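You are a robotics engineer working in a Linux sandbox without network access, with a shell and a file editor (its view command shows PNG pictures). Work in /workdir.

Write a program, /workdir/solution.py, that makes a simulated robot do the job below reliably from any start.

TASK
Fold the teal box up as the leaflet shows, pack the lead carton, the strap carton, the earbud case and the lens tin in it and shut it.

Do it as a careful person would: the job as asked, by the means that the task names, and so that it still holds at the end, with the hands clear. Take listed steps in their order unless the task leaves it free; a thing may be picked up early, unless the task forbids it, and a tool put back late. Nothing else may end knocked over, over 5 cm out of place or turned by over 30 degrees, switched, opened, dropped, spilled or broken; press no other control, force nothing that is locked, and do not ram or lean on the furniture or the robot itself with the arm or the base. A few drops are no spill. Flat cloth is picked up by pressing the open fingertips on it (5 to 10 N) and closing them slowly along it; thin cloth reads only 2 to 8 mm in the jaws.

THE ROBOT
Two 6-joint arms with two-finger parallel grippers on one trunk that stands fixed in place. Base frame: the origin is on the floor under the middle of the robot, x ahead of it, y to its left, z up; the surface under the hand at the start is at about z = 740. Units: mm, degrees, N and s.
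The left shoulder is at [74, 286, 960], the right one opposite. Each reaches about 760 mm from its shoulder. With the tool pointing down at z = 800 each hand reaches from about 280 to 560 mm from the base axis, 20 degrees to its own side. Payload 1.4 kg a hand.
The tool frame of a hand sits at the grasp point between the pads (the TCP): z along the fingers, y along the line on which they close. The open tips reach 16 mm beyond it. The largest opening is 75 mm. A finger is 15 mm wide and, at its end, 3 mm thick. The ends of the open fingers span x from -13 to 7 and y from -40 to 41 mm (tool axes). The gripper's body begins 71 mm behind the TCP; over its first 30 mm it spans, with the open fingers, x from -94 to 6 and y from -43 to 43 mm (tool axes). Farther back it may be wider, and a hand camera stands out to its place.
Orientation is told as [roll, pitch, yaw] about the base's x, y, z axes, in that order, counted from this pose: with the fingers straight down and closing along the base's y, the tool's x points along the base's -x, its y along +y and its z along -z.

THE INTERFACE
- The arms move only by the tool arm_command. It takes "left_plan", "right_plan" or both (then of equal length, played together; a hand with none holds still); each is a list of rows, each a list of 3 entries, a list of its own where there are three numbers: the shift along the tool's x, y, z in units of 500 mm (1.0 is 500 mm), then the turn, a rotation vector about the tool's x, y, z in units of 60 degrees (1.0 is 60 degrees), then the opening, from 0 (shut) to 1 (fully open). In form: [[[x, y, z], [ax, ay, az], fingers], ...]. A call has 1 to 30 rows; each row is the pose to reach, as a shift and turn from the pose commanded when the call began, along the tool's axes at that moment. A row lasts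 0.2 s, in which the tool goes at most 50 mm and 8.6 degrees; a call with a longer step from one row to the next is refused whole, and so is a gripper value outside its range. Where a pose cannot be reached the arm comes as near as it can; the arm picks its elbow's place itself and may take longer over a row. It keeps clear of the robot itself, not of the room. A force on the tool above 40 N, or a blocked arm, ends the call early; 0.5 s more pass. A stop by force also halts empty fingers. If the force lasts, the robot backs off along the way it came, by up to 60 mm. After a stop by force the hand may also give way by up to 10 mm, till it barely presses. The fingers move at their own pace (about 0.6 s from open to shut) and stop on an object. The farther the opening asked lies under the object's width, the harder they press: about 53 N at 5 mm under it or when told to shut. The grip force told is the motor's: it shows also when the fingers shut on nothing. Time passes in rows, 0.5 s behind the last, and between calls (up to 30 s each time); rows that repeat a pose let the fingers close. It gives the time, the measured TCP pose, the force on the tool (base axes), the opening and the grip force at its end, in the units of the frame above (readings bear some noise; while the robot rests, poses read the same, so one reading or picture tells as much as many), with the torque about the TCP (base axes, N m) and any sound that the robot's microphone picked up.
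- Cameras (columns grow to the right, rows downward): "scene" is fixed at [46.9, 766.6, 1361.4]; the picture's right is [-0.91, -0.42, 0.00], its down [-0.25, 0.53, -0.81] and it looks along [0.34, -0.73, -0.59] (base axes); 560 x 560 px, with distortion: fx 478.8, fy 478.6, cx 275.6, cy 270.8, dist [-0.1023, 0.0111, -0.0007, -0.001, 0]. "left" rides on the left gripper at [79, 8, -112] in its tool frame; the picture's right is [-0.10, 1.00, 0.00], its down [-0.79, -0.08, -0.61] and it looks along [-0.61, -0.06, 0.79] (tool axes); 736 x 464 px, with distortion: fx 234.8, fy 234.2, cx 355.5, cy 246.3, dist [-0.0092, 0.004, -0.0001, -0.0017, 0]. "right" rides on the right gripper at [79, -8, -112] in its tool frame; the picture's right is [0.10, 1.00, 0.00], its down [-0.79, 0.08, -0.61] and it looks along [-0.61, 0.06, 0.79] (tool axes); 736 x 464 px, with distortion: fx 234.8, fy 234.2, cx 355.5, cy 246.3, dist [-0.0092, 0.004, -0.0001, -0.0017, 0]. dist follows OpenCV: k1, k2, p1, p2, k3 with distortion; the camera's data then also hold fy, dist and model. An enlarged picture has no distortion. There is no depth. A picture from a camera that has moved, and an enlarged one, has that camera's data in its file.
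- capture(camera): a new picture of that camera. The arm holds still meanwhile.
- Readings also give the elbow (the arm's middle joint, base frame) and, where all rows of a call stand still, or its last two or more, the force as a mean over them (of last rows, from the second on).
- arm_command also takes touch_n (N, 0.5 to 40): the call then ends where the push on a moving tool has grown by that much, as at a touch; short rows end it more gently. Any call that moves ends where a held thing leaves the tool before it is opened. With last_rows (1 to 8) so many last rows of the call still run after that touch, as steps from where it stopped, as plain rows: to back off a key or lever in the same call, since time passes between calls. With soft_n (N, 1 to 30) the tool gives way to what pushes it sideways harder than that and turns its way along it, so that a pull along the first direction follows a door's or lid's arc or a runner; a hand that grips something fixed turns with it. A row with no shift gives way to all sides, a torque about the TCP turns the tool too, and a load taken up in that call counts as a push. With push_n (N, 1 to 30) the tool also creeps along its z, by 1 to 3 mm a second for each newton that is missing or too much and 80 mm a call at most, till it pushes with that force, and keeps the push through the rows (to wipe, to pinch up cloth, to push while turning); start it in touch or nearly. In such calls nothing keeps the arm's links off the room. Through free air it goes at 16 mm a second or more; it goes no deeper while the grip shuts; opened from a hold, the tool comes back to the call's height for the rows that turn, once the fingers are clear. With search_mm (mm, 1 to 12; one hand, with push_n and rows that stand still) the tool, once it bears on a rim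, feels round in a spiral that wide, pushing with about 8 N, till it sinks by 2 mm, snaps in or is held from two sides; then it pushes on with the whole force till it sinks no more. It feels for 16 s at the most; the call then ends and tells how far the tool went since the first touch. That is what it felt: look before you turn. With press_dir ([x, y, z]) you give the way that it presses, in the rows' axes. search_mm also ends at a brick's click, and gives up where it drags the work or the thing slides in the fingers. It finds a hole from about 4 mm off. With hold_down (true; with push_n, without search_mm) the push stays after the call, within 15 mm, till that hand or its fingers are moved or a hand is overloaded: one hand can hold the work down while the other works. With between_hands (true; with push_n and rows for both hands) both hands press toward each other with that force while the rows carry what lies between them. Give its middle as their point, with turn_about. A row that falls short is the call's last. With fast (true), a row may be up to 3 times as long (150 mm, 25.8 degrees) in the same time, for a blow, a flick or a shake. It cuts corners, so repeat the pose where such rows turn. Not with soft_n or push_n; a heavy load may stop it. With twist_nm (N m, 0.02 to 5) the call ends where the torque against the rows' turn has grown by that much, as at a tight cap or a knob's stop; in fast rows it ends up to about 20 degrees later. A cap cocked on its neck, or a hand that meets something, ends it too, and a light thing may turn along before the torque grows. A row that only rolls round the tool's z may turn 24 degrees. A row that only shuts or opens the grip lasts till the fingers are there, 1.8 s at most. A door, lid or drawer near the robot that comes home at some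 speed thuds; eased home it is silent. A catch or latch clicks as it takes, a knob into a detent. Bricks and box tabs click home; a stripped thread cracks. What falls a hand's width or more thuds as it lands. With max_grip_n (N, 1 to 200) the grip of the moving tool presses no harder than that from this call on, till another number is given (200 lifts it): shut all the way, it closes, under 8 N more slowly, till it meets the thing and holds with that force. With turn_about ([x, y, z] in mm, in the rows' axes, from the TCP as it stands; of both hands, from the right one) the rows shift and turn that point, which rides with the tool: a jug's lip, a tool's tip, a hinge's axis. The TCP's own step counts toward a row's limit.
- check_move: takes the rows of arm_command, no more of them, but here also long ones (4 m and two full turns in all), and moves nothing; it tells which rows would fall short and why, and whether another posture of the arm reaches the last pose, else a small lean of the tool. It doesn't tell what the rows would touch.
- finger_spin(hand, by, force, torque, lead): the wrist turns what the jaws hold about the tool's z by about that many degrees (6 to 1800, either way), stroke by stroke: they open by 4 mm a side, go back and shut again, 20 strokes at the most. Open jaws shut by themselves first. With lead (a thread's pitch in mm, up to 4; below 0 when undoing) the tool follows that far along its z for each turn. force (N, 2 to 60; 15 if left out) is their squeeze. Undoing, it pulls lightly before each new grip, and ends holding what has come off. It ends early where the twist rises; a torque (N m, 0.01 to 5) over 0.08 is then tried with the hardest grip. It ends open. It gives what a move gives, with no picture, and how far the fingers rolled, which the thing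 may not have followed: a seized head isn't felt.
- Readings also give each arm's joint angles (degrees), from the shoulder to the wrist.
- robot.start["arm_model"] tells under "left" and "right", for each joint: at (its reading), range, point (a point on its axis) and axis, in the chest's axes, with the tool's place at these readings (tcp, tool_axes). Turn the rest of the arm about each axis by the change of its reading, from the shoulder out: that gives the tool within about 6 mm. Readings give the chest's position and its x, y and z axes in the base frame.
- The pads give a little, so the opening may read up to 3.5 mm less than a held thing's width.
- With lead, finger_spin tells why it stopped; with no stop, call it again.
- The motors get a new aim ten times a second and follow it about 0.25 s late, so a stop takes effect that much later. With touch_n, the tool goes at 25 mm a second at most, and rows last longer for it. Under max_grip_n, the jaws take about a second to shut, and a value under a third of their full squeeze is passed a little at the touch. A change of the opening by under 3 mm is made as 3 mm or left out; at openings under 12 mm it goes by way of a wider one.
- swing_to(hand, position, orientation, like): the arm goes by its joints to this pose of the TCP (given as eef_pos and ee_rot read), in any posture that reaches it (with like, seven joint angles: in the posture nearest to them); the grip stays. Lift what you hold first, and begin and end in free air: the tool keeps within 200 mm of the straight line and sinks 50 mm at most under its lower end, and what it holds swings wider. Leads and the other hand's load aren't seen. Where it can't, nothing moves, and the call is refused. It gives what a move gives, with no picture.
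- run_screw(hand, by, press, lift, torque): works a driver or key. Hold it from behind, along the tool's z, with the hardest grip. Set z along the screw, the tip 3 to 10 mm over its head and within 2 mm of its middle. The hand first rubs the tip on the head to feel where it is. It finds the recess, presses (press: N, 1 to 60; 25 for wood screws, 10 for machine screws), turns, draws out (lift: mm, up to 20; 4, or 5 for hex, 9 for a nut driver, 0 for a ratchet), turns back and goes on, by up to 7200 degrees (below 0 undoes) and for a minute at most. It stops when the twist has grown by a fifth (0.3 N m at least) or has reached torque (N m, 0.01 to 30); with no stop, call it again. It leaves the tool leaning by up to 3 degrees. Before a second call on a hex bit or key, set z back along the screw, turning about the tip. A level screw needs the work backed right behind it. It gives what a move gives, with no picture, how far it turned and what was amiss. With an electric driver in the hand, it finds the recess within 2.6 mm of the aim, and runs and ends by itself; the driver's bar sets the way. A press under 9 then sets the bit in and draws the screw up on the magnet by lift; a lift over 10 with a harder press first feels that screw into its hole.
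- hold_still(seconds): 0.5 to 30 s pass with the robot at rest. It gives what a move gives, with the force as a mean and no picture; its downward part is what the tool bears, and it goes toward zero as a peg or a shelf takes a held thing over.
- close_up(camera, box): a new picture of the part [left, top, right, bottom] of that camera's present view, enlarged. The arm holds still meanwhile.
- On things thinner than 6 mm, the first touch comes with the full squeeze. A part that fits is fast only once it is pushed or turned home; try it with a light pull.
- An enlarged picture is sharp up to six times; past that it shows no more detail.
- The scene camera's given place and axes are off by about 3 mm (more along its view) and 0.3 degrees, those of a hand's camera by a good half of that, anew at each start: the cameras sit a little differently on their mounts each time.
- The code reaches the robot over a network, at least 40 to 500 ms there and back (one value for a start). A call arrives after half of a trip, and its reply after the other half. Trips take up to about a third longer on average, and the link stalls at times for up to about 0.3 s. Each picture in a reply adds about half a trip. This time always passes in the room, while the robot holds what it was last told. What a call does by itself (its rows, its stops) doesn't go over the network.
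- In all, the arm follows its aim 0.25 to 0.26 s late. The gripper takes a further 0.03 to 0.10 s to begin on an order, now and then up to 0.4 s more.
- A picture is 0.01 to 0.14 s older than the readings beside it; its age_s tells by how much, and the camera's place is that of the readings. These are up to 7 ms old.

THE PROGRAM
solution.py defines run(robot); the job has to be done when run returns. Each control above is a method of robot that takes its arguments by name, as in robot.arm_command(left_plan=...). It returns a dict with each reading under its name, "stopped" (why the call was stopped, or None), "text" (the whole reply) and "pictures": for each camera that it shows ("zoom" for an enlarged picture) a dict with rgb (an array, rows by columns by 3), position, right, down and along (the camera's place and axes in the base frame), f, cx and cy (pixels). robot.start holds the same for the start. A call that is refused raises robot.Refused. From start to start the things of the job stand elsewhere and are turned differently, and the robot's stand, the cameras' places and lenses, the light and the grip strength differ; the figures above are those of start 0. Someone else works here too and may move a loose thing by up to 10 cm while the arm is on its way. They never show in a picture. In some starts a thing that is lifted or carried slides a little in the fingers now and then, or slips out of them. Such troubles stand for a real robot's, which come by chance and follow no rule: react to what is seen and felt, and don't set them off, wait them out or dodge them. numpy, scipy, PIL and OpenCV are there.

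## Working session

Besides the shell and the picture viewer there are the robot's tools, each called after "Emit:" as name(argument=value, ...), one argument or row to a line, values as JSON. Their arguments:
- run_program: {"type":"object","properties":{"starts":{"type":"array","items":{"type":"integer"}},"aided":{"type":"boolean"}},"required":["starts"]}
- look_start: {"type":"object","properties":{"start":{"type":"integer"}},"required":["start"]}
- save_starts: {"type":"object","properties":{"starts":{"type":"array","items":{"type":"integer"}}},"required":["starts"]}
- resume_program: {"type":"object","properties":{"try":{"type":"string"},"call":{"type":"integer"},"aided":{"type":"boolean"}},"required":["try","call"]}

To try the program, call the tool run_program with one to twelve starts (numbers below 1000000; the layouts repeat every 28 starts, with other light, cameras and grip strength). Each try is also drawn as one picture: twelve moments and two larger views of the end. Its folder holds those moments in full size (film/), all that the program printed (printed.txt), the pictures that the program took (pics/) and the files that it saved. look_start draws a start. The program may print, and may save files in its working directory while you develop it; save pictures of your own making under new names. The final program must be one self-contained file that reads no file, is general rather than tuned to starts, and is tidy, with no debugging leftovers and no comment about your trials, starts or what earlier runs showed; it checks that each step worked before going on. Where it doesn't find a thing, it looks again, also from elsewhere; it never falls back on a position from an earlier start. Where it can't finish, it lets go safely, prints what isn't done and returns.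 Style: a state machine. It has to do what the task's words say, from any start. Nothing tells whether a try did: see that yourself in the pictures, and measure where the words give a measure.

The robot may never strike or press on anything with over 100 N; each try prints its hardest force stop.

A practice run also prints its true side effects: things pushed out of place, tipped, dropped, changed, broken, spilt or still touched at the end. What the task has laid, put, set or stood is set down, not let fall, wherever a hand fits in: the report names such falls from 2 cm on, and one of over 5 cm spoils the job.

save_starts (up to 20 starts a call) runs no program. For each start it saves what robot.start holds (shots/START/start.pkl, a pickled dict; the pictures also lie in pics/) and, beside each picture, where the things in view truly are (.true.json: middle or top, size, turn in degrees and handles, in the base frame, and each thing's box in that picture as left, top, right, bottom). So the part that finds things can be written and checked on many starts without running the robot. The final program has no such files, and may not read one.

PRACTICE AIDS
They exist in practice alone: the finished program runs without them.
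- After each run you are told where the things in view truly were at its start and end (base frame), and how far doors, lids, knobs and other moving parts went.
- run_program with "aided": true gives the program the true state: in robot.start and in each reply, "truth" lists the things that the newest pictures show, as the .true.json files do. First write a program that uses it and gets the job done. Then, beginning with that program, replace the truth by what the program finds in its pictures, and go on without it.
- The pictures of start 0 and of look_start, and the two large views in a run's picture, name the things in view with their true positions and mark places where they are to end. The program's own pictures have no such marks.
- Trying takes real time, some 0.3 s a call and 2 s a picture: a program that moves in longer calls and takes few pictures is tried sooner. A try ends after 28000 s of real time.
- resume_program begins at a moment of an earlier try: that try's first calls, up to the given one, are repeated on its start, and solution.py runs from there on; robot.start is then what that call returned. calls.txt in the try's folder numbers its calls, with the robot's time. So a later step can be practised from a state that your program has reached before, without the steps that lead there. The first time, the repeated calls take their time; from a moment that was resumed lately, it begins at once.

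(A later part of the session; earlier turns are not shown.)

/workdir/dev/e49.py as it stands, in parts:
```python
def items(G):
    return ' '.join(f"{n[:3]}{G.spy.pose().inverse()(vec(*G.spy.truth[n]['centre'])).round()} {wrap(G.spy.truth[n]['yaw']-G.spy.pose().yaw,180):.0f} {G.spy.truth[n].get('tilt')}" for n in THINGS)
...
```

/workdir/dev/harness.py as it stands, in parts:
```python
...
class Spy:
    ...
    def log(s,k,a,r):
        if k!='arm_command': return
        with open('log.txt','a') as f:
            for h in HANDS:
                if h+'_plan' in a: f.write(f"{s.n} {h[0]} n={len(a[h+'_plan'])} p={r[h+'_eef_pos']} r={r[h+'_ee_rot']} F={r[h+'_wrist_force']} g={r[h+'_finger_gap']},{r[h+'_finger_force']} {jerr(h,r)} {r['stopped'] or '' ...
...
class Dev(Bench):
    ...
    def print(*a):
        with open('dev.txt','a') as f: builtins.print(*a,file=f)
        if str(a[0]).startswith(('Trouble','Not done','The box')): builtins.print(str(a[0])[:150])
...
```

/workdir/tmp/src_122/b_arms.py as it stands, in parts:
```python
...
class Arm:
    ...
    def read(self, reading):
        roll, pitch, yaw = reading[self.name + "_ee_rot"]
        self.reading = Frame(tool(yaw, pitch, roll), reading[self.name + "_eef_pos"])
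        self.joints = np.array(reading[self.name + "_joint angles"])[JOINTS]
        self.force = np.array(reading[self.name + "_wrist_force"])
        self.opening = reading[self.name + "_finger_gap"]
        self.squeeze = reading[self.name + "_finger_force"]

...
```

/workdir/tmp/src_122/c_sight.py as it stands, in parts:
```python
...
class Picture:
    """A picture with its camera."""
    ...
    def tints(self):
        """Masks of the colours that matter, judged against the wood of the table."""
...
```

```bash
cd /workdir && cat src/d_bench.py src/h_job.py
```

```text
# ---------------------------------------------------------------- the bench

KEPT = 0.585            # share of a fold that a crease keeps
SETTING = 6.0           # seconds that it takes to set
CLEAR = 120.0           # height at which the fingertips pass over the walls
GRIND = 0.45            # friction of the card on the table

# Joint angles at which a hand's camera sees the middle of the table, each time from another side.
POSTURES = {
    "left": ((50, 20, 105, 15, 115, 100), (35, 35, 60, 65, 85, 75), (-10, 10, 105, 60, 50, 35),
             (-15, 5, 105, 55, 70, -10), (45, 5, 130, 50, 125, -75)),
    "right": ((55, 25, 95, 30, 115, 20), (10, 5, 125, 15, 60, -15), (10, 20, 100, 30, 55, -40),
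              (5, 25, 95, 40, 50, -20), (-5, 20, 125, 70, 40, 35)),
}


def leaning(camera_side, lean=0.0):
    """Fingers down, the camera on the given side, and the hand leaning to that side."""
    return tool(heading(camera_side) - 180, -lean)


def finger(tip, R, side, gap, push=ZERO):
    """The way point that puts the fingertip on the given side of the hand at tip."""
    half = R[:, 1] * np.sign(R[:, 1] @ side) * gap / 2
    return At(tip - half, R, gap, push, half)


def drawn_back(at, length):
    return at._replace(tip=at.tip - at.R[:, 2] * length)


class Bench:
    """The arms, and what is known of the table, the box and the things."""

    def __init__(self, robot):
        self.arms = Arms(robot)
        self.left, self.right = self.arms.left, self.arms.right
        self.scene = Picture(robot.start["pictures"]["scene"])
        self.edge = None            # x of the table's near edge
        self.box = Frame(t=W * TABLE_Z)
        self.angles = dict.fromkeys(HINGES, 0.0)
        self.back_set = False
        self.pinches = 0            # holds on the front wall since it was last pressed home
        self.things = {}
        self.packed = set()

    def panel(self, name, **angles):
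        """Where a panel is in the box's frame, with these hinges at other angles."""
        return panel_frames(WORLD, {**self.angles, **angles})[name]

    def in_box(self, at):
        """A way point of the base frame, in the box's frame."""
        return at._replace(tip=self.box.inverse()(at.tip), R=self.box.R.T @ at.R)

    def tip(self, arm):
        return arm.aim_in(self.box).t

    def own_side(self, arm):
        return V * np.sign(self.box.R[1, 1]) * (1 if arm is self.left else -1)

    def choose(self, arm, plan, options):
        """The first option for which the arm reaches all of the plan's way points."""
        for option in options:
            if arm.reaches(self.box, plan(option)):
                return option
        raise Trouble(f"the {arm.name} hand cannot reach the place")

    # ---- moving

    def move(self, arm, *way, **options):
        self.arms.move(self.box, {arm: way}, **options)

    def wait(self, seconds=SETTING):
        self.arms.call("hold_still", seconds=seconds)

    def drawn_in(self, arm, at):
        """The way point, moved towards the shoulder or away from it as far as the arm needs."""
        home = unit((self.box.inverse()(arm.chain.points[0]) - at.tip) * (1, 1, 0))
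        shift = self.choose(arm, lambda shift: [at._replace(tip=at.tip + home * shift)],
                            (0, 15, -15, 30, -30, 45, -45, 60, 80, 100))
        return at._replace(tip=at.tip + home * shift)

    def rise(self, arm, height=CLEAR):
        now = arm.aim_in(self.box)
        if now.t[2] < height - 10:
            self.move(arm, At(push=ZERO), self.drawn_in(arm, At(now.t + W * (height - now.t[2]), now.R)), speed=25)

    def travel(self, arm, at, height=CLEAR):
        """Up, over and down to a way point."""
        self.rise(arm, height)
        above = at._replace(tip=at.tip + W * max(height - at.tip[2], 0))
        self.arms.swing(self.box, {arm: self.drawn_in(arm, above)})
        self.move(arm, at)

    def park(self, *arms):
        """Take the arms up and away, the higher hand first."""
        for arm in sorted(arms, key=lambda arm: -self.tip(arm)[2]):
            if np.abs(arm.aim - PARKED).max() > 1:
                self.rise(arm)
                self.arms.play({arm: arm.by_joints(PARKED, arm.gap)})
            if arm.astray:
                self.arms.anchor(arm)

    def let_all_go(self):
        """Open both hands where they are, draw them back and park them."""
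        for arm in (self.right, self.left):
            arm.start_over()
            now = arm.aim_in(self.box)
            if arm.opening > 25 and arm.squeeze > 10:
                self.attempt(self.move, arm, At(now.t * (1, 1, 0) + W * 8), speed=8)
            if arm.opening > 0.5:
                self.attempt(self.move, arm, *[At(gap=min(OPEN, arm.opening + 22))] * 4, max_grip_n=200)
            now = arm.aim_in(self.box)
            if now.t[2] < 260:
                self.attempt(self.move, arm, drawn_back(At(now.t + W * 8, now.R), 50), speed=12)
                self.attempt(self.rise, arm, 230)
            self.attempt(self.arms.play, {arm: arm.by_joints(PARKED, arm.gap)})
            self.attempt(self.arms.anchor, arm)

    def attempt(self, action, *arguments, **options):
        try:
            action(*arguments, **options)
        except Trouble:
            self.left.start_over()
            self.right.start_over()

    # ---- looking

    def overview(self, middle, reach):
        """An enlarged picture of the scene camera that takes in a part of the table."""
        self.park(self.left, self.right)
        corners = self.scene.project(middle + vec(*reach) * list(product((-1, 1), (-1, 1), (0, 1))))
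        low, high = np.maximum(corners.min(0), 0), np.minimum(corners.max(0), self.scene.width)
        half = (high - low).max() / 2
        centre = np.clip((low + high) / 2, half, self.scene.width - half)
        return self.arms.picture("scene", [*(centre - half), *(centre + half)])

    def view_from(self, arm, x, y):
        """A picture of that hand, from high over a place on the table."""
        at = At(vec(x, y, TABLE_Z + 245), leaning(arm.chain.points[0] - vec(x, y, 0), 15), OPEN)
        self.travel(arm, self.drawn_in(arm, self.in_box(at)))
        return self.arms.picture(arm.name)

    def locate(self, ranges={}):
        """Find the box afresh, the hinges given being anywhere in their ranges; the hands' cameras stand in for the scene's."""
        self.park(self.left, self.right)
        self.scene = self.arms.picture("scene")
        yaws = range(0, 360, 45) if self.edge is None else self.box.yaw + vec(0, -35, 35)
        for arm, place in ((None, None), (self.left, (340, 160)), (self.right, (340, -90))):
            picture = self.view_from(arm, *place) if arm else self.scene
            self.park(self.left, self.right)
            pose, merit = find_box(picture, self.angles, ranges, yaws)
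            if merit > 0.4:
                fit = measure_box(picture if arm else self.overview(pose(V * 50), (170, 240, 60)), pose, self.angles, ranges)
                if fit.share > 0.5:
                    self.box = fit.pose.laid_flat()
                    return fit
        raise Trouble("the box is not to be seen")

    def look(self, arm, ranges={}):
        """Find the box, and the angles of the hinges given, in a picture of that hand."""
        fit = measure_box(self.arms.picture(arm.name), self.box.laid_flat(), self.angles, ranges)
        if not fit.good:
            raise Trouble(f"the {arm.name} hand does not see the box as expected")
        self.box = fit.pose
        self.angles.update({name: fit.angles[name] for name in ranges})

    def examine(self, ranges, views):
        """Find the box, and measure its hinges from one of the views; failing that, the first measure has to do."""
        fit = self.locate(ranges)
        for at, arm in [(at, arm) for at in views for arm in (self.right, self.left) if arm.reaches(self.box, [at])][:2]:
            self.travel(arm, at, 150)
            close = measure_box(self.arms.picture(arm.name), self.box, self.angles, ranges)
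            self.park(arm)
            if close.good:
                fit = close
                break
        self.angles = {**fit.angles, **(LOCKED if fit.angles["front"] > UPRIGHT else {})}

    def calibrate(self):
        """Find how far the joints and the scene camera are off, from pictures of the flat blank."""
        before, views = self.locate().pose, []
        for k, arm in enumerate((self.left, self.right)):
            for posture in POSTURES[arm.name]:
                self.arms.play({arm: arm.by_joints(vec(*posture), 0.0)})
                fit = measure_box(self.arms.picture(arm.name), self.box, self.angles, {}, ROUGH)
                if fit.matched > 100 and fit.share > 0.7:
                    views.append((k, arm.chain, arm.joints - arm.chain.offsets, arm.tip_in(fit.pose) @ Frame(t=-W * TIP)))
            self.park(arm)
        seen = self.locate().pose
        if apart(before, seen)[0] > 4 or min(sum(view[0] == k for view in views) for k in (0, 1)) < 3:
            raise Trouble("the pictures of the blank do not agree")

        def box_at(shift):
            return Frame.on_table(*(vec(*seen.t[:2], seen.yaw) + shift))

        def misses(values):
            parts = [values / np.r_[[2.0] * 12, 8, 8, 1]]
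            for k, chain, joints, tcp in views:
                reckoned, sighted = chain.forward(joints + values[6 * k:6 * k + 6])[0], box_at(values[12:]) @ tcp
                parts += [reckoned.t - sighted.t, 4 * to_rotvec(reckoned.R @ sighted.R.T)]
            return np.concatenate(parts)

        best = least_squares(misses, np.zeros(15), loss="soft_l1")
        note("calibrated", len(views), best.x, np.sqrt(np.mean(best.fun[15:] ** 2)))
        self.left.chain.offsets, self.right.chain.offsets = best.x[:6], best.x[6:12]
        self.arms.scene_correction = box_at(best.x[12:]) @ seen.inverse() @ self.arms.scene_correction

    # ---- holding and shifting the box

    @staticmethod
    def check_grip(arm, thickness=CARD):
        if not -2.0 < arm.opening - thickness < 3.5 or arm.opening < 1:
            raise Trouble(f"the {arm.name} hand has not got the card between its pads")

    def bear_down(self, arm, at, force):
        """Press with that force where the hand stands; the readings correct the first guess."""
        self.move(arm, *[at._replace(push=-W * push) for push in (0, 0, 1, 2, 3.5, force * 0.8)], speed=3)
        force = force * 0.8 + np.clip(force - arm.force[2], -8, 8)
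        self.move(arm, At(push=-W * force, lever=at.lever))
        return force

    def press_on(self, arm, at, force):
        """Come down on the card along the fingers, and press; returns the force told."""
        self.travel(arm, drawn_back(at, 90), 100)
        self.look(arm)
        self.move(arm, at._replace(tip=at.tip + W * 12))
        return self.bear_down(arm, at, force)

    def hold(self, arm, spot, force, leans=(22, 27, 32, 16, 10)):
        """Hold the box down at a spot with the shut fingers; returns the force told."""
        def way(lean):
            at = At(spot + W * (CARD + 6 * sin(lean)), leaning(self.own_side(arm), lean), 0.0)
            return at, drawn_back(at, 90)

        return self.press_on(arm, way(self.choose(arm, way, leans))[0], force)

    def against(self, arm, way, holder, force, **options):
        """Lead one hand along the way while the holder takes up its push."""
        counter = [At(push=-W * force - 0.5 * at.push * (1, 1, 0)) for at in way]
        self.arms.move(self.box, {arm: way, holder: counter}, **options)

    def slide(self, goal):
        """Slide the flat blank to a place, with the fingertips on its bottom; it does not turn that way."""
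        arm, follows = self.left, 0.7       # the share of the hand's way that the card goes along
        for _ in range(5):
            start, distance = self.box.t, np.linalg.norm(goal - self.box.t)
            if distance < 18:
                return
            shift = self.box.R.T @ unit(goal - start) * min(distance / follows, 130)
            home = unit(self.box.inverse()(arm.chain.points[0]) * (1, 1, 0))

            def way(option):
                nearer, lean, bearing = option
                on = At(V * 25 + home * nearer + W * (CARD + 6 * sin(lean)), leaning(turn(W, bearing) @ home, lean), 0.0)
                return [on._replace(tip=on.tip + step) for step in (ZERO, shift, W * 80, shift + W * 80)]

            on, end = way(self.choose(arm, way, product((0, 40), (15, 25, 5, 33), (0, 30, -30))))[:2]
            down = self.press_on(arm, on, 10)
            self.move(arm, At(push=unit(shift) * GRIND * 10 - W * down), At(end.tip), At(push=-W * down), At(push=ZERO), speed=12)
            self.locate()
            follows = np.clip(np.linalg.norm(self.box.t - start) / np.linalg.norm(shift), 0.5, 1)
        raise Trouble("the blank does not slide to its place")

    def on_the_way(self, at, goal):
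        """Way points for a hand that holds the box and brings it to a pose."""
        count = int(max(vec(*apart(self.box, goal)) / (40, 12))) + 1
        steps = [self.box.inverse() @ between(self.box, goal, share) for share in np.arange(1, count + 1) / count]
        return [At(step(at.tip), step.R @ at.R, push=ZERO) for step in steps]

    def carry(self, arm, goal):
        """Bring the box to a pose over the table, by what the hand has in its grip."""
        held = arm.aim_in(self.box)
        self.move(arm, *self.on_the_way(At(held.t, held.R), goal), speed=12, spin=4)
        self.box = goal
        self.arms.settle(arm)


# -------------------------------------------------------- the state machine

def look_round(bench):
    """Find the box and the table's near edge."""
    bench.calibrate()
    bench.locate()
    table = bench.scene.from_above(Frame.on_table(500, 150, 0), (400, 350))
    covered = table(bench.scene.tints()["wood"] | (bench.scene.teal > 0.25)).mean(0)
    bench.edge = 100 + np.argmax(covered > 0.35)
    note("edge", bench.edge)


def pointing_at(spot, leans, distance):
    """Views of a spot on the box, the best first."""
    return [drawn_back(At(spot, leaning(side, lean), 0.0), distance) for side in (NEAR, V, -NEAR, -V) for lean in leans]


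def from_above(name):
    spot = PANELS[name].hinge
    return pointing_at(vec(np.sign(spot[0]) * 85, spot[1], 30), (5, 0, 15, 25, -10), 130)


AT_FRONT = pointing_at(vec(24, -70, 30), (38, 30, 22), 150)
AT_LID = pointing_at(vec(24, -10, 30), (38, 30, 22), 165)
AT_BOX = pointing_at(vec(10, -40, 30), (30, 22), 200)

# What a state does, how its work is told to be done, the hinges to measure after it and from where,
# and the states that it builds on.
State = namedtuple("State", "action done ranges views needs", defaults=({}, (), ()))
LID = {"front": (44, 94), "back": (10, 70), "lid": (-6, 34)}
TRAY = ["lock the front wall", "raise the back wall"]


def beyond(name, angle):
    return lambda bench: bench.angles[name] > angle


def side_state(name):
    return State(lambda bench: fold_side(bench, name), beyond(name, STANDS),
                 {name: (0, 120), **dict.fromkeys(ears_of(name), (-80, 15))}, from_above(name))


def ear_state(name):
    return State(lambda bench: fold_ear(bench, name), beyond(name, STANDS - 4), {name: (-80, 120)}, from_above(name))


def wing_state(name):
    return State(lambda bench: fold_wing(bench, name), beyond(name, STANDS), {**LID, name: (-10, 110)}, AT_LID, TRAY)


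STATES = {
    "find the box": State(look_round, lambda bench: bench.edge is not None),
    "turn the box round": State(turn_round, lambda bench: not turning(bench), {"right side": (0, 100)}, from_above("right side")),
    "fold the near side wall": side_state("left side"),
    "fold the far side wall": side_state("right side"),
    "turn the near back ear in": ear_state("left back ear"),
    "turn the far back ear in": ear_state("right back ear"),
    "turn the near front ear in": ear_state("left front ear"),
    "turn the far front ear in": ear_state("right front ear"),
    "fold the front wall": State(raise_front, beyond("front", 27), {"front": (0, 70), "inner": (-10, 70)}, AT_FRONT),
    "lock the front wall": State(lock_front, lambda bench: bench.angles["front"] > UPRIGHT and bench.arms.clicks >= 2,
                                 {"front": (20, 94), "inner": (0, 140)}, AT_FRONT),
    "crease the back wall": State(crease_back, beyond("back", 20), {**LID, "back": (0, 60)}, AT_LID, TRAY[:1]),
    "raise the back wall": State(raise_back, lambda bench: bench.back_set and bench.angles["back"] > 25, LID, AT_LID,
                                 [TRAY[0], "crease the back wall"]),
    "fold the near wing": wing_state("left wing"),
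    "fold the far wing": wing_state("right wing"),
    "fold the flap": State(fold_flap, beyond("flap", 38), {**LID, "flap": (-10, 90)}, AT_LID, TRAY),
    "pack the things": State(pack, lambda bench: len(bench.packed) == len(THINGS), LID, AT_LID, TRAY[:1]),
    "shut the lid": State(shut, lambda bench: bench.angles["back"] + bench.angles["lid"] > 174,
                          {"back": (10, 92), "lid": (-10, 100), "flap": (10, 90), "left wing": (40, 104), "right wing": (40, 104)},
                          AT_BOX, TRAY + ["fold the near wing", "fold the far wing", "fold the flap"]),
}
TRIES = 8


def following(bench, name):
    """The first state from this one on that is not done, or else one that it builds on and that has come undone."""
    def first_undone(names):
        return next((other for other in names if not STATES[other].done(bench)), None)

    name = first_undone(list(STATES)[list(STATES).index(name):])
    while name and first_undone(STATES[name].needs):
        name = first_undone(STATES[name].needs)
    return name


def carry_out(bench, name):
    """Go from state to state. Each ends with the hands clear and with a look at what it has done."""
    tries = Counter()
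    while name and tries[name] < TRIES:
        tries[name] += 1
        try:
            try:
                STATES[name].action(bench)
                bench.park(bench.left, bench.right)
            except Trouble as trouble:
                print(f"Trouble in '{name}': {trouble}.")
                bench.let_all_go()
            bench.examine(STATES[name].ranges, STATES[name].views)
            name = following(bench, name)
        except Trouble as trouble:
            print(f"Trouble after '{name}': {trouble}.")
            bench.let_all_go()
    if name:
        names = list(STATES)
        print("Not done: " + ", ".join(names[names.index(name):]) + ".")
    else:
        print("The box is folded, packed and shut.")


def run(robot):
    carry_out(Bench(robot), "find the box")
```

View /workdir/tmp/a.png

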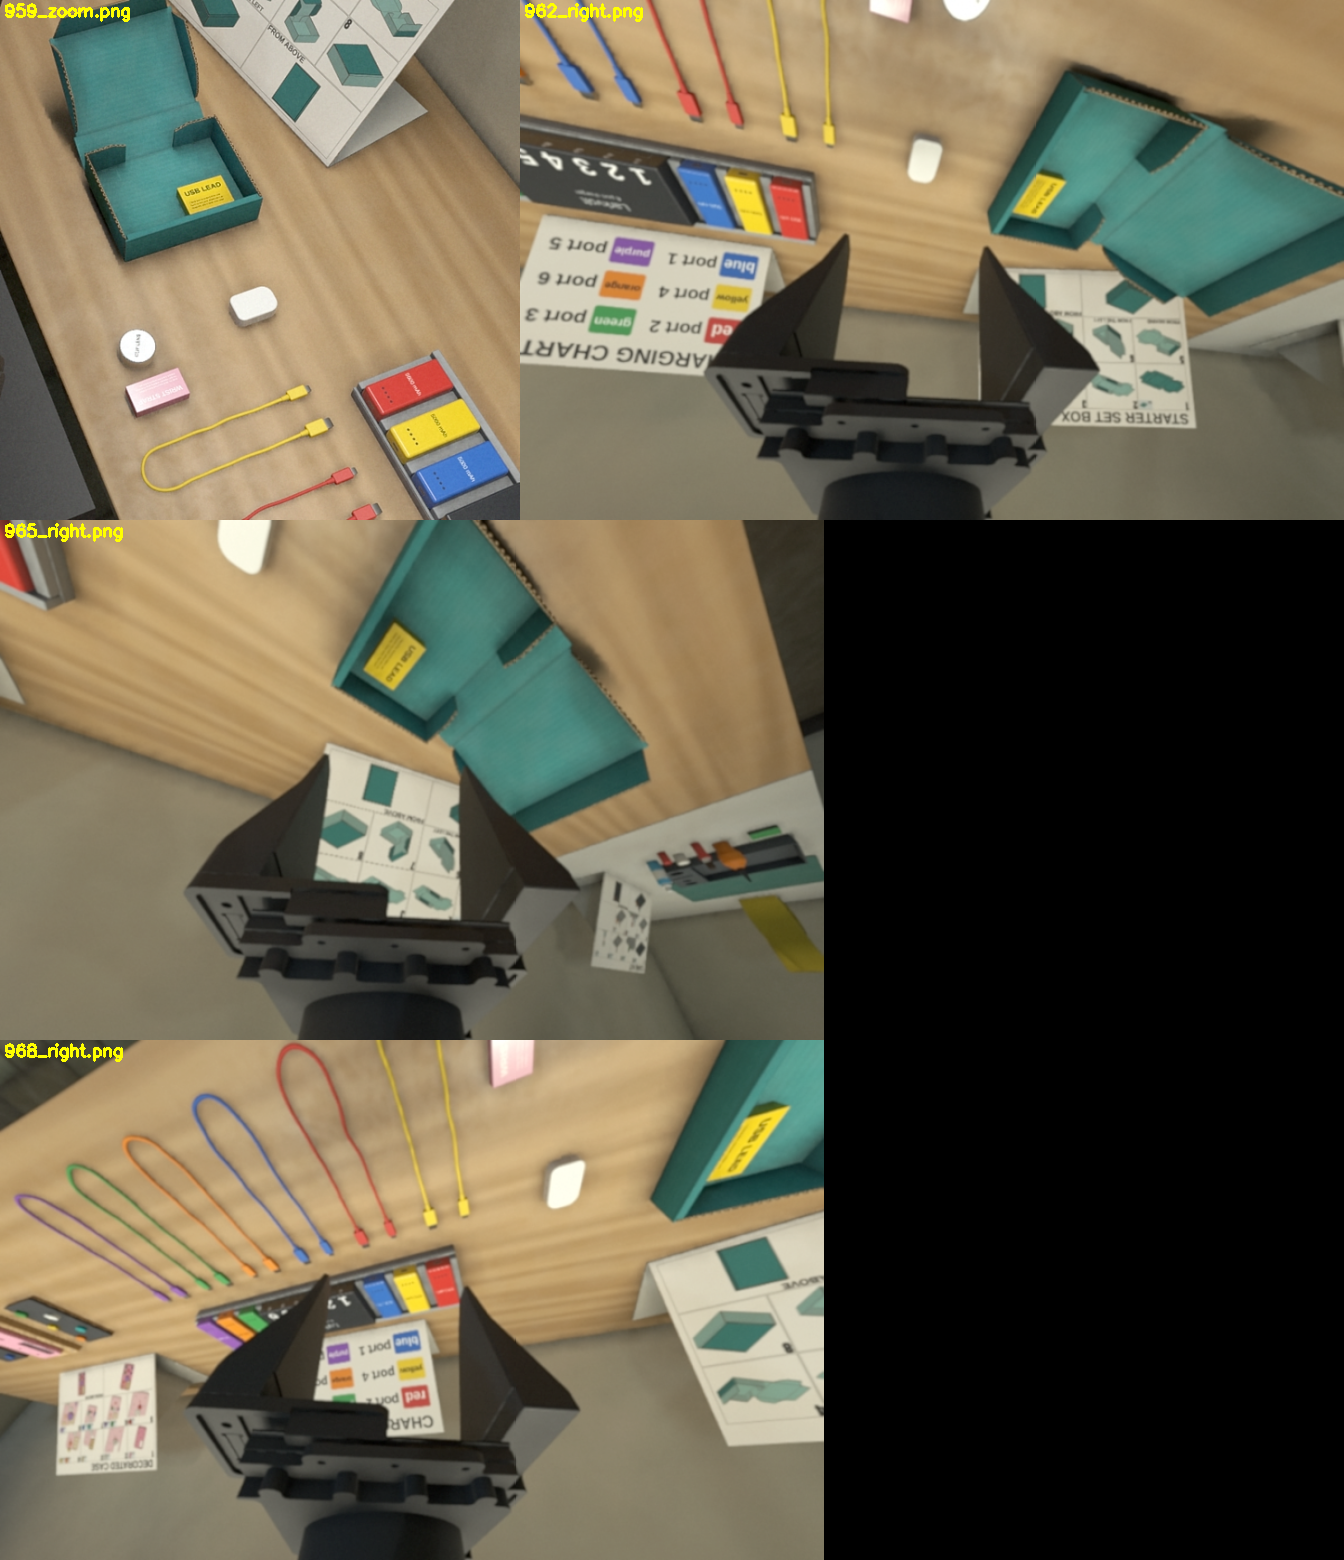

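```bash
cd /workdir && cat dev/load.py; cat > dev/t70.py <<'EOF'
exec(open('/workdir/dev/load.py').read())
import json,sys
def pic(run,start,name):
    d=f'/workdir/runs/{run:03d}_start{start}/pics/{name}'
    j=json.load(open(d+'.json')); j['rgb']=cv2.imread(d+'.png')[...,::-1].copy()
    return j
j=pic(122,20,'959_zoom'); print({k:v for k,v in j.items() if k!='rgb'}, j['rgb'].shape)
EOF
python3 dev/t70.py; cat src/a_geom.py | head -60; sed -n 1,294p src/b_arms.py
```

```text
import glob,pickle,json,sys
for f in sorted(glob.glob('/workdir/src/[a-y]_*.py')): exec(compile(open(f).read(),f,'exec'))
STATE=None
exec(compile(open('/workdir/dev/harness.py').read(),'harness','exec'))
def state(tr,n):
    d=undump(pickle.load(open(glob.glob(f'/workdir/runs/{tr:03d}_*/state_{n}.pkl')[0],'rb')))
    G=Bench.__new__(Bench); G.__dict__.update(d); return G
{'position': [29.7, -746.8, 1929.3], 'right': [0.9286, -0.3711, 0.0], 'down': [-0.2981, -0.7461, -0.5954], 'along': [0.2209, 0.5529, -0.8034], 'f': 1108.9, 'cx': 91.3, 'cy': 170.7, 'age_s': 0.062} (560, 560, 3)
import re
from collections import Counter, namedtuple
from functools import cache
from itertools import product

import cv2
import numpy as np
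from scipy.ndimage import map_coordinates
from scipy.optimize import least_squares
from scipy.spatial.distance import cdist
from scipy.spatial.transform import Rotation

TABLE_Z = 740.0
U, V, W = np.eye(3)
ZERO = np.zeros(3)
TOOL_DOWN = np.diag([-1.0, 1.0, -1.0])
HANDS = ("left", "right")


class Trouble(Exception):
    """A step cannot be done or did not work."""


# ---------------------------------------------------------------- geometry

def vec(*values):
    return np.array(values, float)


def unit(a):
    return a / np.linalg.norm(a)


def sin(deg):
    return np.sin(np.radians(deg))


def cos(deg):
    return np.cos(np.radians(deg))


def wrap(deg, period=360.0):
    return (deg + period / 2) % period - period / 2


def from_rotvec(deg):
    return cv2.Rodrigues(np.radians(np.asarray(deg, float)))[0]


def to_rotvec(R):
    return np.degrees(Rotation.from_matrix(R).as_rotvec())


def turn(axis, deg):
    return from_rotvec(unit(np.asarray(axis, float)) * deg)


def heading(direction):
    return np.degrees(np.arctan2(direction[1], direction[0]))

# -------------------------------------------------------------------- arms

JOINTS = [0, 1, 3, 4, 5, 6]                       # the readings that belong to moving joints
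JOINT_PLAY = vec(0.27, 1.05, 0.8, 0.78, 0.78, 0.75)  # degrees by which friction holds a joint back
JOINT_SAG = vec(0.0, 0.1, 0.17, 0.05, 0.1, 0.0)
JOINT_STIFFNESS = vec(80, 80, 80, 11, 11, 11)     # N m / rad
STRAIGHT_ELBOW = 30.0
SPARE = vec(5, 5, 26, 6, 6, 6)                    # joint travel that a plan leaves unused
STRETCHED = vec(5, 5, 12, 4, 6, 5)                # the least of it, for a hand that does not push
MOST_BEND = vec(105, 23)                          # mm and degrees by which a command may lead the tool
HULL = vec((0, 0, 0), (79, 0, -112), (-60, 0, -90), (0, 0, -185))   # TCP, camera, gripper, wrist
STAND = vec(205, 180, 230, 200)                   # how near in x these may come to the robot's stand
PARKED = vec(42, -15, 60, 0, 90, 0)               # high up, out of the scene camera's view
TIP = 16.0                                        # fingertips beyond the TCP
OPEN = 75.0

# A way point: the middle between the fingertips, the tool axes, the opening, the force that the
# hand is to exert and its point of attack seen from that middle. None keeps the last value.
At = namedtuple("At", "tip R gap push lever", defaults=(None, None, None, None, ZERO))


class Chain:
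    """Kinematics of one arm, from the model that the robot tells."""

    def __init__(self, model, chest):
        self.zero = np.array(model["at"])[JOINTS]
        self.offsets = np.zeros(6)      # by which the joints truly stand beyond their readings
        self.low, self.high = np.array(model["range"], float)[JOINTS].T
        self.low[2] = STRAIGHT_ELBOW
        self.points = chest(np.array(model["point"])[JOINTS])
        self.axes = np.array([unit(chest.R @ a) for a in np.array(model["axis"])[JOINTS]])
        axes = Rotation.from_matrix(np.array(model["tool_axes"]).T).as_matrix()
        self.tcp = chest @ Frame(axes, model["tcp"])

    def forward(self, q):
        """The TCP's frame, and each joint's point and axis."""
        R, t, points, axes = np.eye(3), ZERO, [], []
        for point, axis, angle in zip(self.points, self.axes, q + self.offsets - self.zero):
            points.append(R @ point + t)
            axes.append(R @ axis)
            Q = from_rotvec(axis * angle)
            R, t = R @ Q, t + R @ (point - Q @ point)
        return Frame(R, t) @ self.tcp, np.array(points), np.array(axes)

    def as_read(self, q):
        """The TCP's frame as the robot itself reckons it."""
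        return self.forward(q - self.offsets)[0]

    def bend(self, q, load):
        """By how much the command has to lead the joints, for the fingertips to exert a load."""
        tcp, points, axes = self.forward(q)
        torque = np.cross(axes, (tcp(W * TIP) - points) / 1000) @ load[:3] + axes @ load[3:]
        bend = np.degrees(torque / JOINT_STIFFNESS)
        return bend / max(1.0, *(apart(tcp, self.forward(q + bend)[0]) / MOST_BEND))

    def inverse(self, goal, q, margin=1.0):
        """Joint angles near q for a TCP frame, and how far they miss it."""
        for _ in range(30):
            tcp, points, axes = self.forward(q)
            miss = np.r_[goal.t - tcp.t, np.radians(to_rotvec(goal.R @ tcp.R.T)) * 200]
            if np.linalg.norm(miss) < 0.1:
                break
            J = np.vstack([np.cross(axes, tcp.t - points).T, axes.T * 200])
            step = np.degrees(np.linalg.solve(J.T @ J + 25 * np.eye(6), J.T @ miss))
            q = np.clip(q + step * min(1, 20 / np.abs(step).max()), self.low + margin, self.high - np.minimum(margin, 6))
        return q, np.linalg.norm(miss)

    def solve(self, goal, margin=1.0):
        """Like inverse, from the usual elbow-up posture."""
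        shoulder = self.points[0]
        bearing = heading(goal.t - shoulder)
        roll = wrap(heading(goal.R[:, 1]) - 90 - bearing)
        mirror = np.sign(shoulder[1])
        return self.inverse(goal, vec(-mirror * bearing, 40, 95, 35, 90, np.clip(mirror * roll, -110, 110)), margin)


class Arm:
    """One arm: what it is meant to do, what it was told, and what it reads."""

    def __init__(self, name, reading):
        self.name = name
        chest = Frame(np.array(reading["chest axes"]).T, reading["chest position"])
        self.chain = Chain(reading["arm_model"][name], chest)
        self.gap = OPEN
        self.read(reading)
        self.told, self.astray = self.reading, False
        self.start_over()

    def read(self, reading):
        roll, pitch, yaw = reading[self.name + "_ee_rot"]
        self.reading = Frame(tool(yaw, pitch, roll), reading[self.name + "_eef_pos"])
        self.joints = np.array(reading[self.name + "_joint angles"])[JOINTS]
        self.force = np.array(reading[self.name + "_wrist_force"])
        self.opening = reading[self.name + "_finger_gap"]
        self.squeeze = reading[self.name + "_finger_force"]

    def start_over(self):
        self.aim = self.joints
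        self.sense, self.trim, self.load = np.zeros(6), np.zeros(6), np.zeros(6)

    def correction(self):
        """What turns a pose that the robot tells for this hand into the true one."""
        return self.chain.forward(self.joints)[0] @ self.chain.as_read(self.joints).inverse()

    def tip_in(self, frame):
        """The frame of the fingertips' middle, as measured, in the given frame."""
        return frame.inverse() @ self.correction() @ self.reading @ Frame(t=W * TIP)

    def aim_in(self, frame):
        return frame.inverse() @ self.chain.forward(self.aim)[0] @ Frame(t=W * TIP)

    @staticmethod
    def tcp_for(frame, tip, R):
        return frame @ Frame(R, tip - TIP * R[:, 2])

    @staticmethod
    def load_for(frame, at):
        return np.r_[frame.R @ at.push, frame.R @ np.cross(at.lever, at.push) / 1000]

    def row(self, q, load, gap):
        """The pose to tell so that the soft, sticky joints come to q and exert the load."""
        self.sense = np.clip(self.sense + (q - self.aim) / 0.12, -1, 1)
        self.aim, self.load, self.gap = q, load, gap
        told = q + JOINT_PLAY * self.sense - JOINT_SAG + self.trim + self.chain.bend(q, load)
        return self.chain.as_read(np.clip(told, self.chain.low + 0.5, self.chain.high - 0.5)), gap

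    def stations(self, frame, way):
        """Fingertip frame, load and opening: now and at each way point."""
        result = [(self.aim_in(frame), self.load, self.gap)]
        for at in way:
            now, load, gap = result[-1]
            if at.push is not None:
                load = self.load_for(frame, at)
            result.append((Frame(now.R if at.R is None else at.R, now.t if at.tip is None else at.tip),
                           load, gap if at.gap is None else at.gap))
        return result

    def along(self, frame, stations, counts):
        """Joint angles, loads and openings for straight lines between the stations."""
        q, steps = self.aim, []
        for (now, load, gap), (goal, new_load, new_gap), count in zip(stations, stations[1:], counts):
            for s in np.arange(1, count + 1) / count:
                tip = between(now, goal, s)
                q, miss = self.chain.inverse(self.tcp_for(frame, tip.t, tip.R), q)
                if miss > 6:
                    raise Trouble(f"the {self.name} hand cannot reach {frame(tip.t).round()}")
                steps.append((q, load + s * (new_load - load), gap + s * (new_gap - gap) if new_gap else 0.0))
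        return steps

    def reaches(self, frame, way, spare=SPARE):
        """Whether all way points are in reach, clear of the stand and with some joint travel to spare."""
        for at in way:
            goal = self.tcp_for(frame, at.tip, at.R)
            if not self.clear(goal):
                return False
            q, miss = self.chain.solve(goal, spare)
            if at.push is not None:
                goal = self.chain.forward(q + self.chain.bend(q, self.load_for(frame, at)))[0]
            if miss > 1 or not self.clear(goal):
                return False
        return True

    @staticmethod
    def clear(tcp):
        x, _, z = tcp(HULL).T
        return (x + 0.4 * np.maximum(812 - z, 0) > STAND).all()

    def across(self, frame, at):
        """The same for a swing by the joints, through free air."""
        goal = self.tcp_for(frame, at.tip, at.R)
        q, miss = self.chain.solve(goal)
        if miss > 6:
            raise Trouble(f"the {self.name} hand cannot reach {goal.t.round()}")
        return self.by_joints(q, self.gap if at.gap is None else at.gap)

    def by_joints(self, q, gap):
        count = int(np.ceil(max(np.abs(q - self.aim) / vec(4, 4, 4, 6, 6, 7)) + 1e-6))
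        return [(self.aim + s * (q - self.aim), np.zeros(6), gap) for s in np.arange(1, count + 1) / count]


class Arms:
    """Sends the motions of both arms and takes their pictures."""

    def __init__(self, robot):
        self.robot = robot
        self.left, self.right = (Arm(name, robot.start) for name in HANDS)
        self.scene_correction = WORLD
        self.clicks = 0

    def call(self, control, **arguments):
        try:
            reply = getattr(self.robot, control)(**arguments)
        except self.robot.Refused as refusal:
            raise Trouble(f"the robot refused: {refusal}") from None
        if "left_eef_pos" in reply:
            self.left.read(reply)
            self.right.read(reply)
        self.clicks += str(reply.get("heard")).count("click")
        return reply

    def move(self, frame, ways, speed=20.0, spin=6.0, **options):
        """Lead the arms of the dict through their way points, in step; speeds are per row."""
        stations = {arm: arm.stations(frame, way) for arm, way in ways.items()}
        counts = np.ones(max(map(len, ways.values())), int)
        for own in stations.values():
            for k, ((now, load, _), (goal, new_load, _)) in enumerate(zip(own, own[1:])):
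                shift, swing = apart(now, goal)
                rows = max(shift / speed, swing / spin, np.linalg.norm((new_load - load)[:3]) / 5)
                counts[k] = max(counts[k], np.ceil(rows - 1e-3))
        self.play({arm: arm.along(frame, own, counts) for arm, own in stations.items()}, **options)

    def swing(self, frame, goals):
        self.play({arm: arm.across(frame, at) for arm, at in goals.items()})

    def settle(self, arm):
        """Take out what the joints' friction has left of a move."""
        miss = arm.aim - arm.joints
        off = np.abs(miss) > vec(0.12, 0.12, 0.15, 0.35, 0.35, 0.6)
        if off.any():
            onward = off & (miss * arm.sense > 0.9 * np.abs(miss))
            arm.trim = np.where(onward, miss, 0.0)
            arm.sense = np.where(off, np.sign(miss), arm.sense)
            self.play({arm: [(arm.aim, arm.load, arm.gap)] * 2})
            arm.trim = np.zeros(6)

    def play(self, steps, **options):
        self.send({arm: [arm.row(*step) for step in own] for arm, own in self.eased(steps).items()}, options)

    def send(self, poses, options, goes=4):
        """Tell poses and openings; that card slips from between open fingers is no reason to give up."""
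        rows = self.short_rows(poses)
        while rows:
            part, plans = rows[:30], {}
            for arm in poses:
                back = arm.told.inverse()
                plans[arm.name + "_plan"] = [[(back(pose.t) / 500).tolist(), (to_rotvec(back.R @ pose.R) / 60).tolist(),
                                              float(np.clip(gap / OPEN, 0, 1))]
                                             for pose, gap in (row[arm] for row in part)]
            reply = self.call("arm_command", **plans, **options)
            why = reply["stopped"] or next((line for line in reply["text"].splitlines() if "out of reach" in line), None)
            if why:
                idle = {arm: [(arm.told, arm.gap)] for arm in (self.left, self.right) if arm not in poses and reply["stopped"]}
                for arm in (*poses, *idle):     # a stop makes both arms forget what they were told
                    arm.told, arm.astray = arm.reading, True
                slip = re.search(r"row (\d+) \((\w+) hand\): the held thing left", why)
                if not (goes and slip and min(getattr(self, slip[2]).opening, getattr(self, slip[2]).gap) > 6):
                    raise Trouble(f"a move ended early: {why}")
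                if idle:
                    self.send(idle, {}, 0)
                rest = rows[min(int(slip[1]), len(part)) - 1:]
                return self.send({arm: [row[arm] for row in rest] for arm in poses}, options, goes - 1)
            for arm in poses:
                arm.told = part[-1][arm][0]
            rows = rows[30:]

    def anchor(self, arm):
        """Tell the arm its pose outright, so that both agree on it after a move that ended early."""
        roll, pitch, yaw = Rotation.from_matrix(arm.told.R @ TOOL_DOWN).as_euler("xyz", degrees=True)
        arm.astray = False
        self.call("swing_to", hand=arm.name, position=arm.told.t.tolist(), orientation=[roll, pitch, yaw])

    @staticmethod
    def eased(steps):
        """The steps, divided where a stretched arm would move its joints fast under a load."""
        last, result = {arm: (arm.aim, arm.load) for arm in steps}, {arm: [] for arm in steps}
        for k in range(max(map(len, steps.values()))):
            goal = {arm: own[min(k, len(own) - 1)] for arm, own in steps.items()}
            count = 1 + int(max(np.abs(q - last[arm][0])[1:3].max() / np.interp(q[2], (60, 100), (1.0, 3.5))
                                * (np.linalg.norm(load[:3]) > 8) for arm, (q, load, _) in goal.items()))
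            for arm, (q, load, gap) in goal.items():
                result[arm] += [(q + s * (last[arm][0] - q), load + s * (last[arm][1] - load), gap)
                                for s in np.arange(count)[::-1] / count]
                last[arm] = q, load
        return result

    @staticmethod
    def short_rows(poses):
        """Rows for all arms together, none longer than the robot takes them."""
        last, rows = {arm: arm.told for arm in poses}, []
        for k in range(max(map(len, poses.values()))):
            goal = {arm: own[min(k, len(own) - 1)] for arm, own in poses.items()}
            count = int(np.max([vec(*apart(last[arm], goal[arm][0])) / (48, 8.4) for arm in poses])) + 1
            rows += [{arm: (between(last[arm], pose, s), gap) for arm, (pose, gap) in goal.items()}
                     for s in np.arange(1, count + 1) / count]
            last = {arm: pose for arm, (pose, _) in goal.items()}
        return rows

    def picture(self, camera, box=None):
        if box is None:
            picture = Picture(self.call("capture", camera=camera)["pictures"][camera])
        else:
            picture = Picture(self.call("close_up", camera=camera, box=[float(b) for b in box])["pictures"]["zoom"])
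        picture.camera = (getattr(self, camera).correction() if camera in HANDS else self.scene_correction) @ picture.camera
        return picture
```

```bash
cd /workdir && cat > dev/t70.py <<'EOF'
exec(open('/workdir/dev/load.py').read())
import json,sys
def pic(run,start,name):
    d=f'/workdir/runs/{run:03d}_start{start}/pics/{name}'
    j=json.load(open(d+'.json')); j['rgb']=cv2.imread(d+'.png')[...,::-1].copy()
    return Picture(j)
P=pic(122,20,'959_zoom')
r, g, b = np.log(cv2.GaussianBlur(P.rgb.astype(np.float32), (0, 0), 0.8) + 2).transpose(2, 0, 1)
wood = (np.abs(r - g - 0.32) < 0.22) & (np.abs(b - g + 0.45) < 0.25) & (g > 3.8)
red, blue, level = (c - np.median(c[wood]) for c in (r - g, b - g, g))
np.set_printoptions(precision=2,suppress=True,linewidth=200)
for nm,c in (('red',red),('blue',blue),('level',level)):
    print(nm); print(c[400:450:4,135:205:5])
print('tin',red[365:385:4,140:160:4],blue[365:385:4,140:160:4])
print('earbud',red[320:335:4,260:285:5],blue[320:335:4,260:285:5])
t=P.tints()
im=P.rgb.copy(); 
m=np.zeros_like(im); m[t['pink']]=(255,0,255); m[t['pale']]=(255,255,255); m[t['yellow']]=(255,255,0); m[t['robot']]=(80,80,80)
cv2.imwrite('/workdir/tmp/a.png',cv2.resize(np.hstack([im[280:480,100:340],m[280:480,100:340]])[...,::-1],None,fx=3,fy=3,interpolation=cv2.INTER_NEAREST))
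EOF
python3 dev/t70.py
```

```text
red
[[-0.02 -0.01 -0.02 -0.02 -0.02 -0.01 -0.01 -0.01  0.02  0.04  0.04  0.06  0.01 -0.02]
 [-0.03 -0.01 -0.02 -0.02 -0.02  0.    0.04  0.01  0.02  0.   -0.02  0.04  0.05 -0.03]
 [-0.04 -0.02 -0.03 -0.01  0.01 -0.   -0.01 -0.03 -0.03 -0.02 -0.01  0.01  0.04 -0.01]
 [-0.04 -0.02 -0.04 -0.06 -0.04 -0.05 -0.05 -0.05 -0.04 -0.02  0.03  0.04  0.06  0.03]
 [-0.05 -0.13 -0.1  -0.09 -0.07 -0.07 -0.06 -0.03  0.01  0.02  0.01 -0.07 -0.05  0.04]
 [ 0.09 -0.15 -0.12 -0.11 -0.09 -0.05 -0.02 -0.01 -0.01 -0.07 -0.1  -0.08  0.02  0.06]
 [ 0.09 -0.13 -0.12 -0.1  -0.06 -0.05 -0.05 -0.08 -0.09 -0.08  0.    0.02  0.03  0.1 ]
 [-0.03 -0.04 -0.14 -0.12 -0.1  -0.14 -0.13 -0.1  -0.02  0.    0.02  0.11  0.31  0.29]
 [-0.07  0.24 -0.15 -0.16 -0.16 -0.11 -0.06 -0.04 -0.01  0.13  0.34  0.26  0.09 -0.  ]
 [-0.05  0.06 -0.15 -0.17 -0.13 -0.1  -0.04  0.15  0.29  0.25  0.07 -0.01 -0.   -0.02]
 [-0.05 -0.04 -0.01 -0.17 -0.1   0.16  0.32  0.21  0.05 -0.   -0.01 -0.03 -0.02 -0.06]
 [-0.05 -0.06  0.29  0.22  0.35  0.22  0.04 -0.   -0.01 -0.04 -0.04 -0.05 -0.05 -0.04]
 [-0.02 -0.02  0.06  0.19  0.03 -0.    0.   -0.01 -0.02 -0.04 -0.05 -0.04 -0.04 -0.04]]
blue
[[0.06 0.06 0.11 0.1  0.1  0.09 0.09 0.11 0.19 0.35 0.4  0.4  0.14 0.07]
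 [0.08 0.09 0.1  0.1  0.11 0.13 0.23 0.36 0.39 0.38 0.38 0.39 0.32 0.07]
 [0.08 0.09 0.11 0.12 0.26 0.36 0.38 0.37 0.38 0.38 0.38 0.39 0.39 0.08]
 [0.1  0.14 0.28 0.35 0.36 0.37 0.36 0.37 0.38 0.38 0.39 0.4  0.4  0.2 ]
 [0.23 0.35 0.35 0.35 0.36 0.36 0.36 0.37 0.4  0.39 0.39 0.38 0.37 0.36]
 [0.19 0.34 0.35 0.35 0.35 0.36 0.37 0.38 0.38 0.37 0.36 0.36 0.39 0.4 ]
 [0.15 0.35 0.35 0.36 0.36 0.37 0.37 0.36 0.36 0.37 0.39 0.39 0.39 0.4 ]
 [0.17 0.35 0.35 0.35 0.35 0.34 0.36 0.36 0.38 0.39 0.39 0.39 0.37 0.3 ]
 [0.13 0.25 0.35 0.35 0.34 0.35 0.37 0.37 0.38 0.4  0.41 0.29 0.16 0.09]
 [0.13 0.24 0.36 0.34 0.35 0.36 0.37 0.39 0.35 0.28 0.15 0.08 0.07 0.1 ]
 [0.1  0.18 0.35 0.35 0.36 0.36 0.36 0.28 0.15 0.07 0.08 0.09 0.1  0.1 ]
 [0.08 0.11 0.21 0.34 0.31 0.26 0.13 0.07 0.08 0.06 0.09 0.1  0.11 0.1 ]
 [0.07 0.08 0.13 0.16 0.09 0.05 0.07 0.06 0.08 0.09 0.1  0.11 0.1  0.09]]
level
[[-0.12 -0.25 -0.32 -0.3  -0.23 -0.15 -0.11 -0.06 -0.02  0.24  0.34  0.33  0.01  0.08]
 [-0.02 -0.11 -0.17 -0.15 -0.09 -0.11 -0.05  0.33  0.37  0.4   0.4   0.35  0.16  0.07]
 [ 0.03 -0.04 -0.05 -0.06  0.04  0.38  0.41  0.45  0.42  0.42  0.4   0.4   0.35  0.02]
 [ 0.06 -0.04  0.19  0.46  0.45  0.47  0.45  0.46  0.43  0.43  0.36  0.35  0.34  0.05]
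 [ 0.14  0.56  0.53  0.51  0.47  0.48  0.47  0.44  0.39  0.38  0.37  0.48  0.44  0.29]
 [-0.48  0.58  0.55  0.54  0.52  0.46  0.43  0.41  0.42  0.48  0.52  0.5   0.36  0.34]
 [-0.58  0.54  0.56  0.53  0.49  0.46  0.45  0.5   0.5   0.49  0.38  0.37  0.37  0.1 ]
 [-0.5   0.02  0.57  0.55  0.52  0.56  0.55  0.51  0.42  0.4   0.38 -0.   -0.68 -0.71]
 [-0.16 -1.05  0.59  0.6   0.59  0.53  0.47  0.45  0.41 -0.11 -0.7  -0.67 -0.46 -0.24]
 [ 0.02 -0.81  0.54  0.6   0.56  0.53  0.42 -0.22 -0.67 -0.67 -0.37 -0.25 -0.21 -0.07]
 [ 0.05 -0.54 -0.11  0.6   0.45 -0.41 -0.77 -0.61 -0.36 -0.22 -0.11 -0.01  0.01  0.08]
 [ 0.04 -0.14 -1.15 -0.54 -0.84 -0.72 -0.39 -0.32 -0.14 -0.04  0.04  0.11  0.11  0.11]
 [-0.01 -0.04 -0.67 -0.69 -0.44 -0.36 -0.24 -0.08  0.    0.1   0.14  0.16  0.15  0.1 ]]
tin [[-0.2  -0.21 -0.2  -0.21 -0.21]
 [-0.2  -0.21 -0.21 -0.21 -0.2 ]
 [-0.2  -0.21 -0.2  -0.2  -0.21]
 [-0.2  -0.21 -0.21 -0.21 -0.2 ]
 [-0.21 -0.21 -0.2  -0.2  -0.21]] [[0.34 0.34 0.32 0.34 0.33]
 [0.34 0.34 0.32 0.34 0.34]
 [0.34 0.34 0.34 0.34 0.34]
 [0.34 0.34 0.32 0.34 0.34]
 [0.33 0.34 0.33 0.34 0.34]]
earbud [[-0.2  -0.2  -0.2  -0.19 -0.2 ]
 [-0.2  -0.2  -0.2  -0.2  -0.2 ]
 [-0.2  -0.2  -0.2  -0.2  -0.2 ]
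 [-0.2  -0.2  -0.21 -0.2  -0.2 ]] [[0.3  0.3  0.3  0.3  0.3 ]
 [0.3  0.3  0.3  0.3  0.3 ]
 [0.3  0.3  0.3  0.3  0.3 ]
 [0.3  0.3  0.29 0.29 0.3 ]]
```

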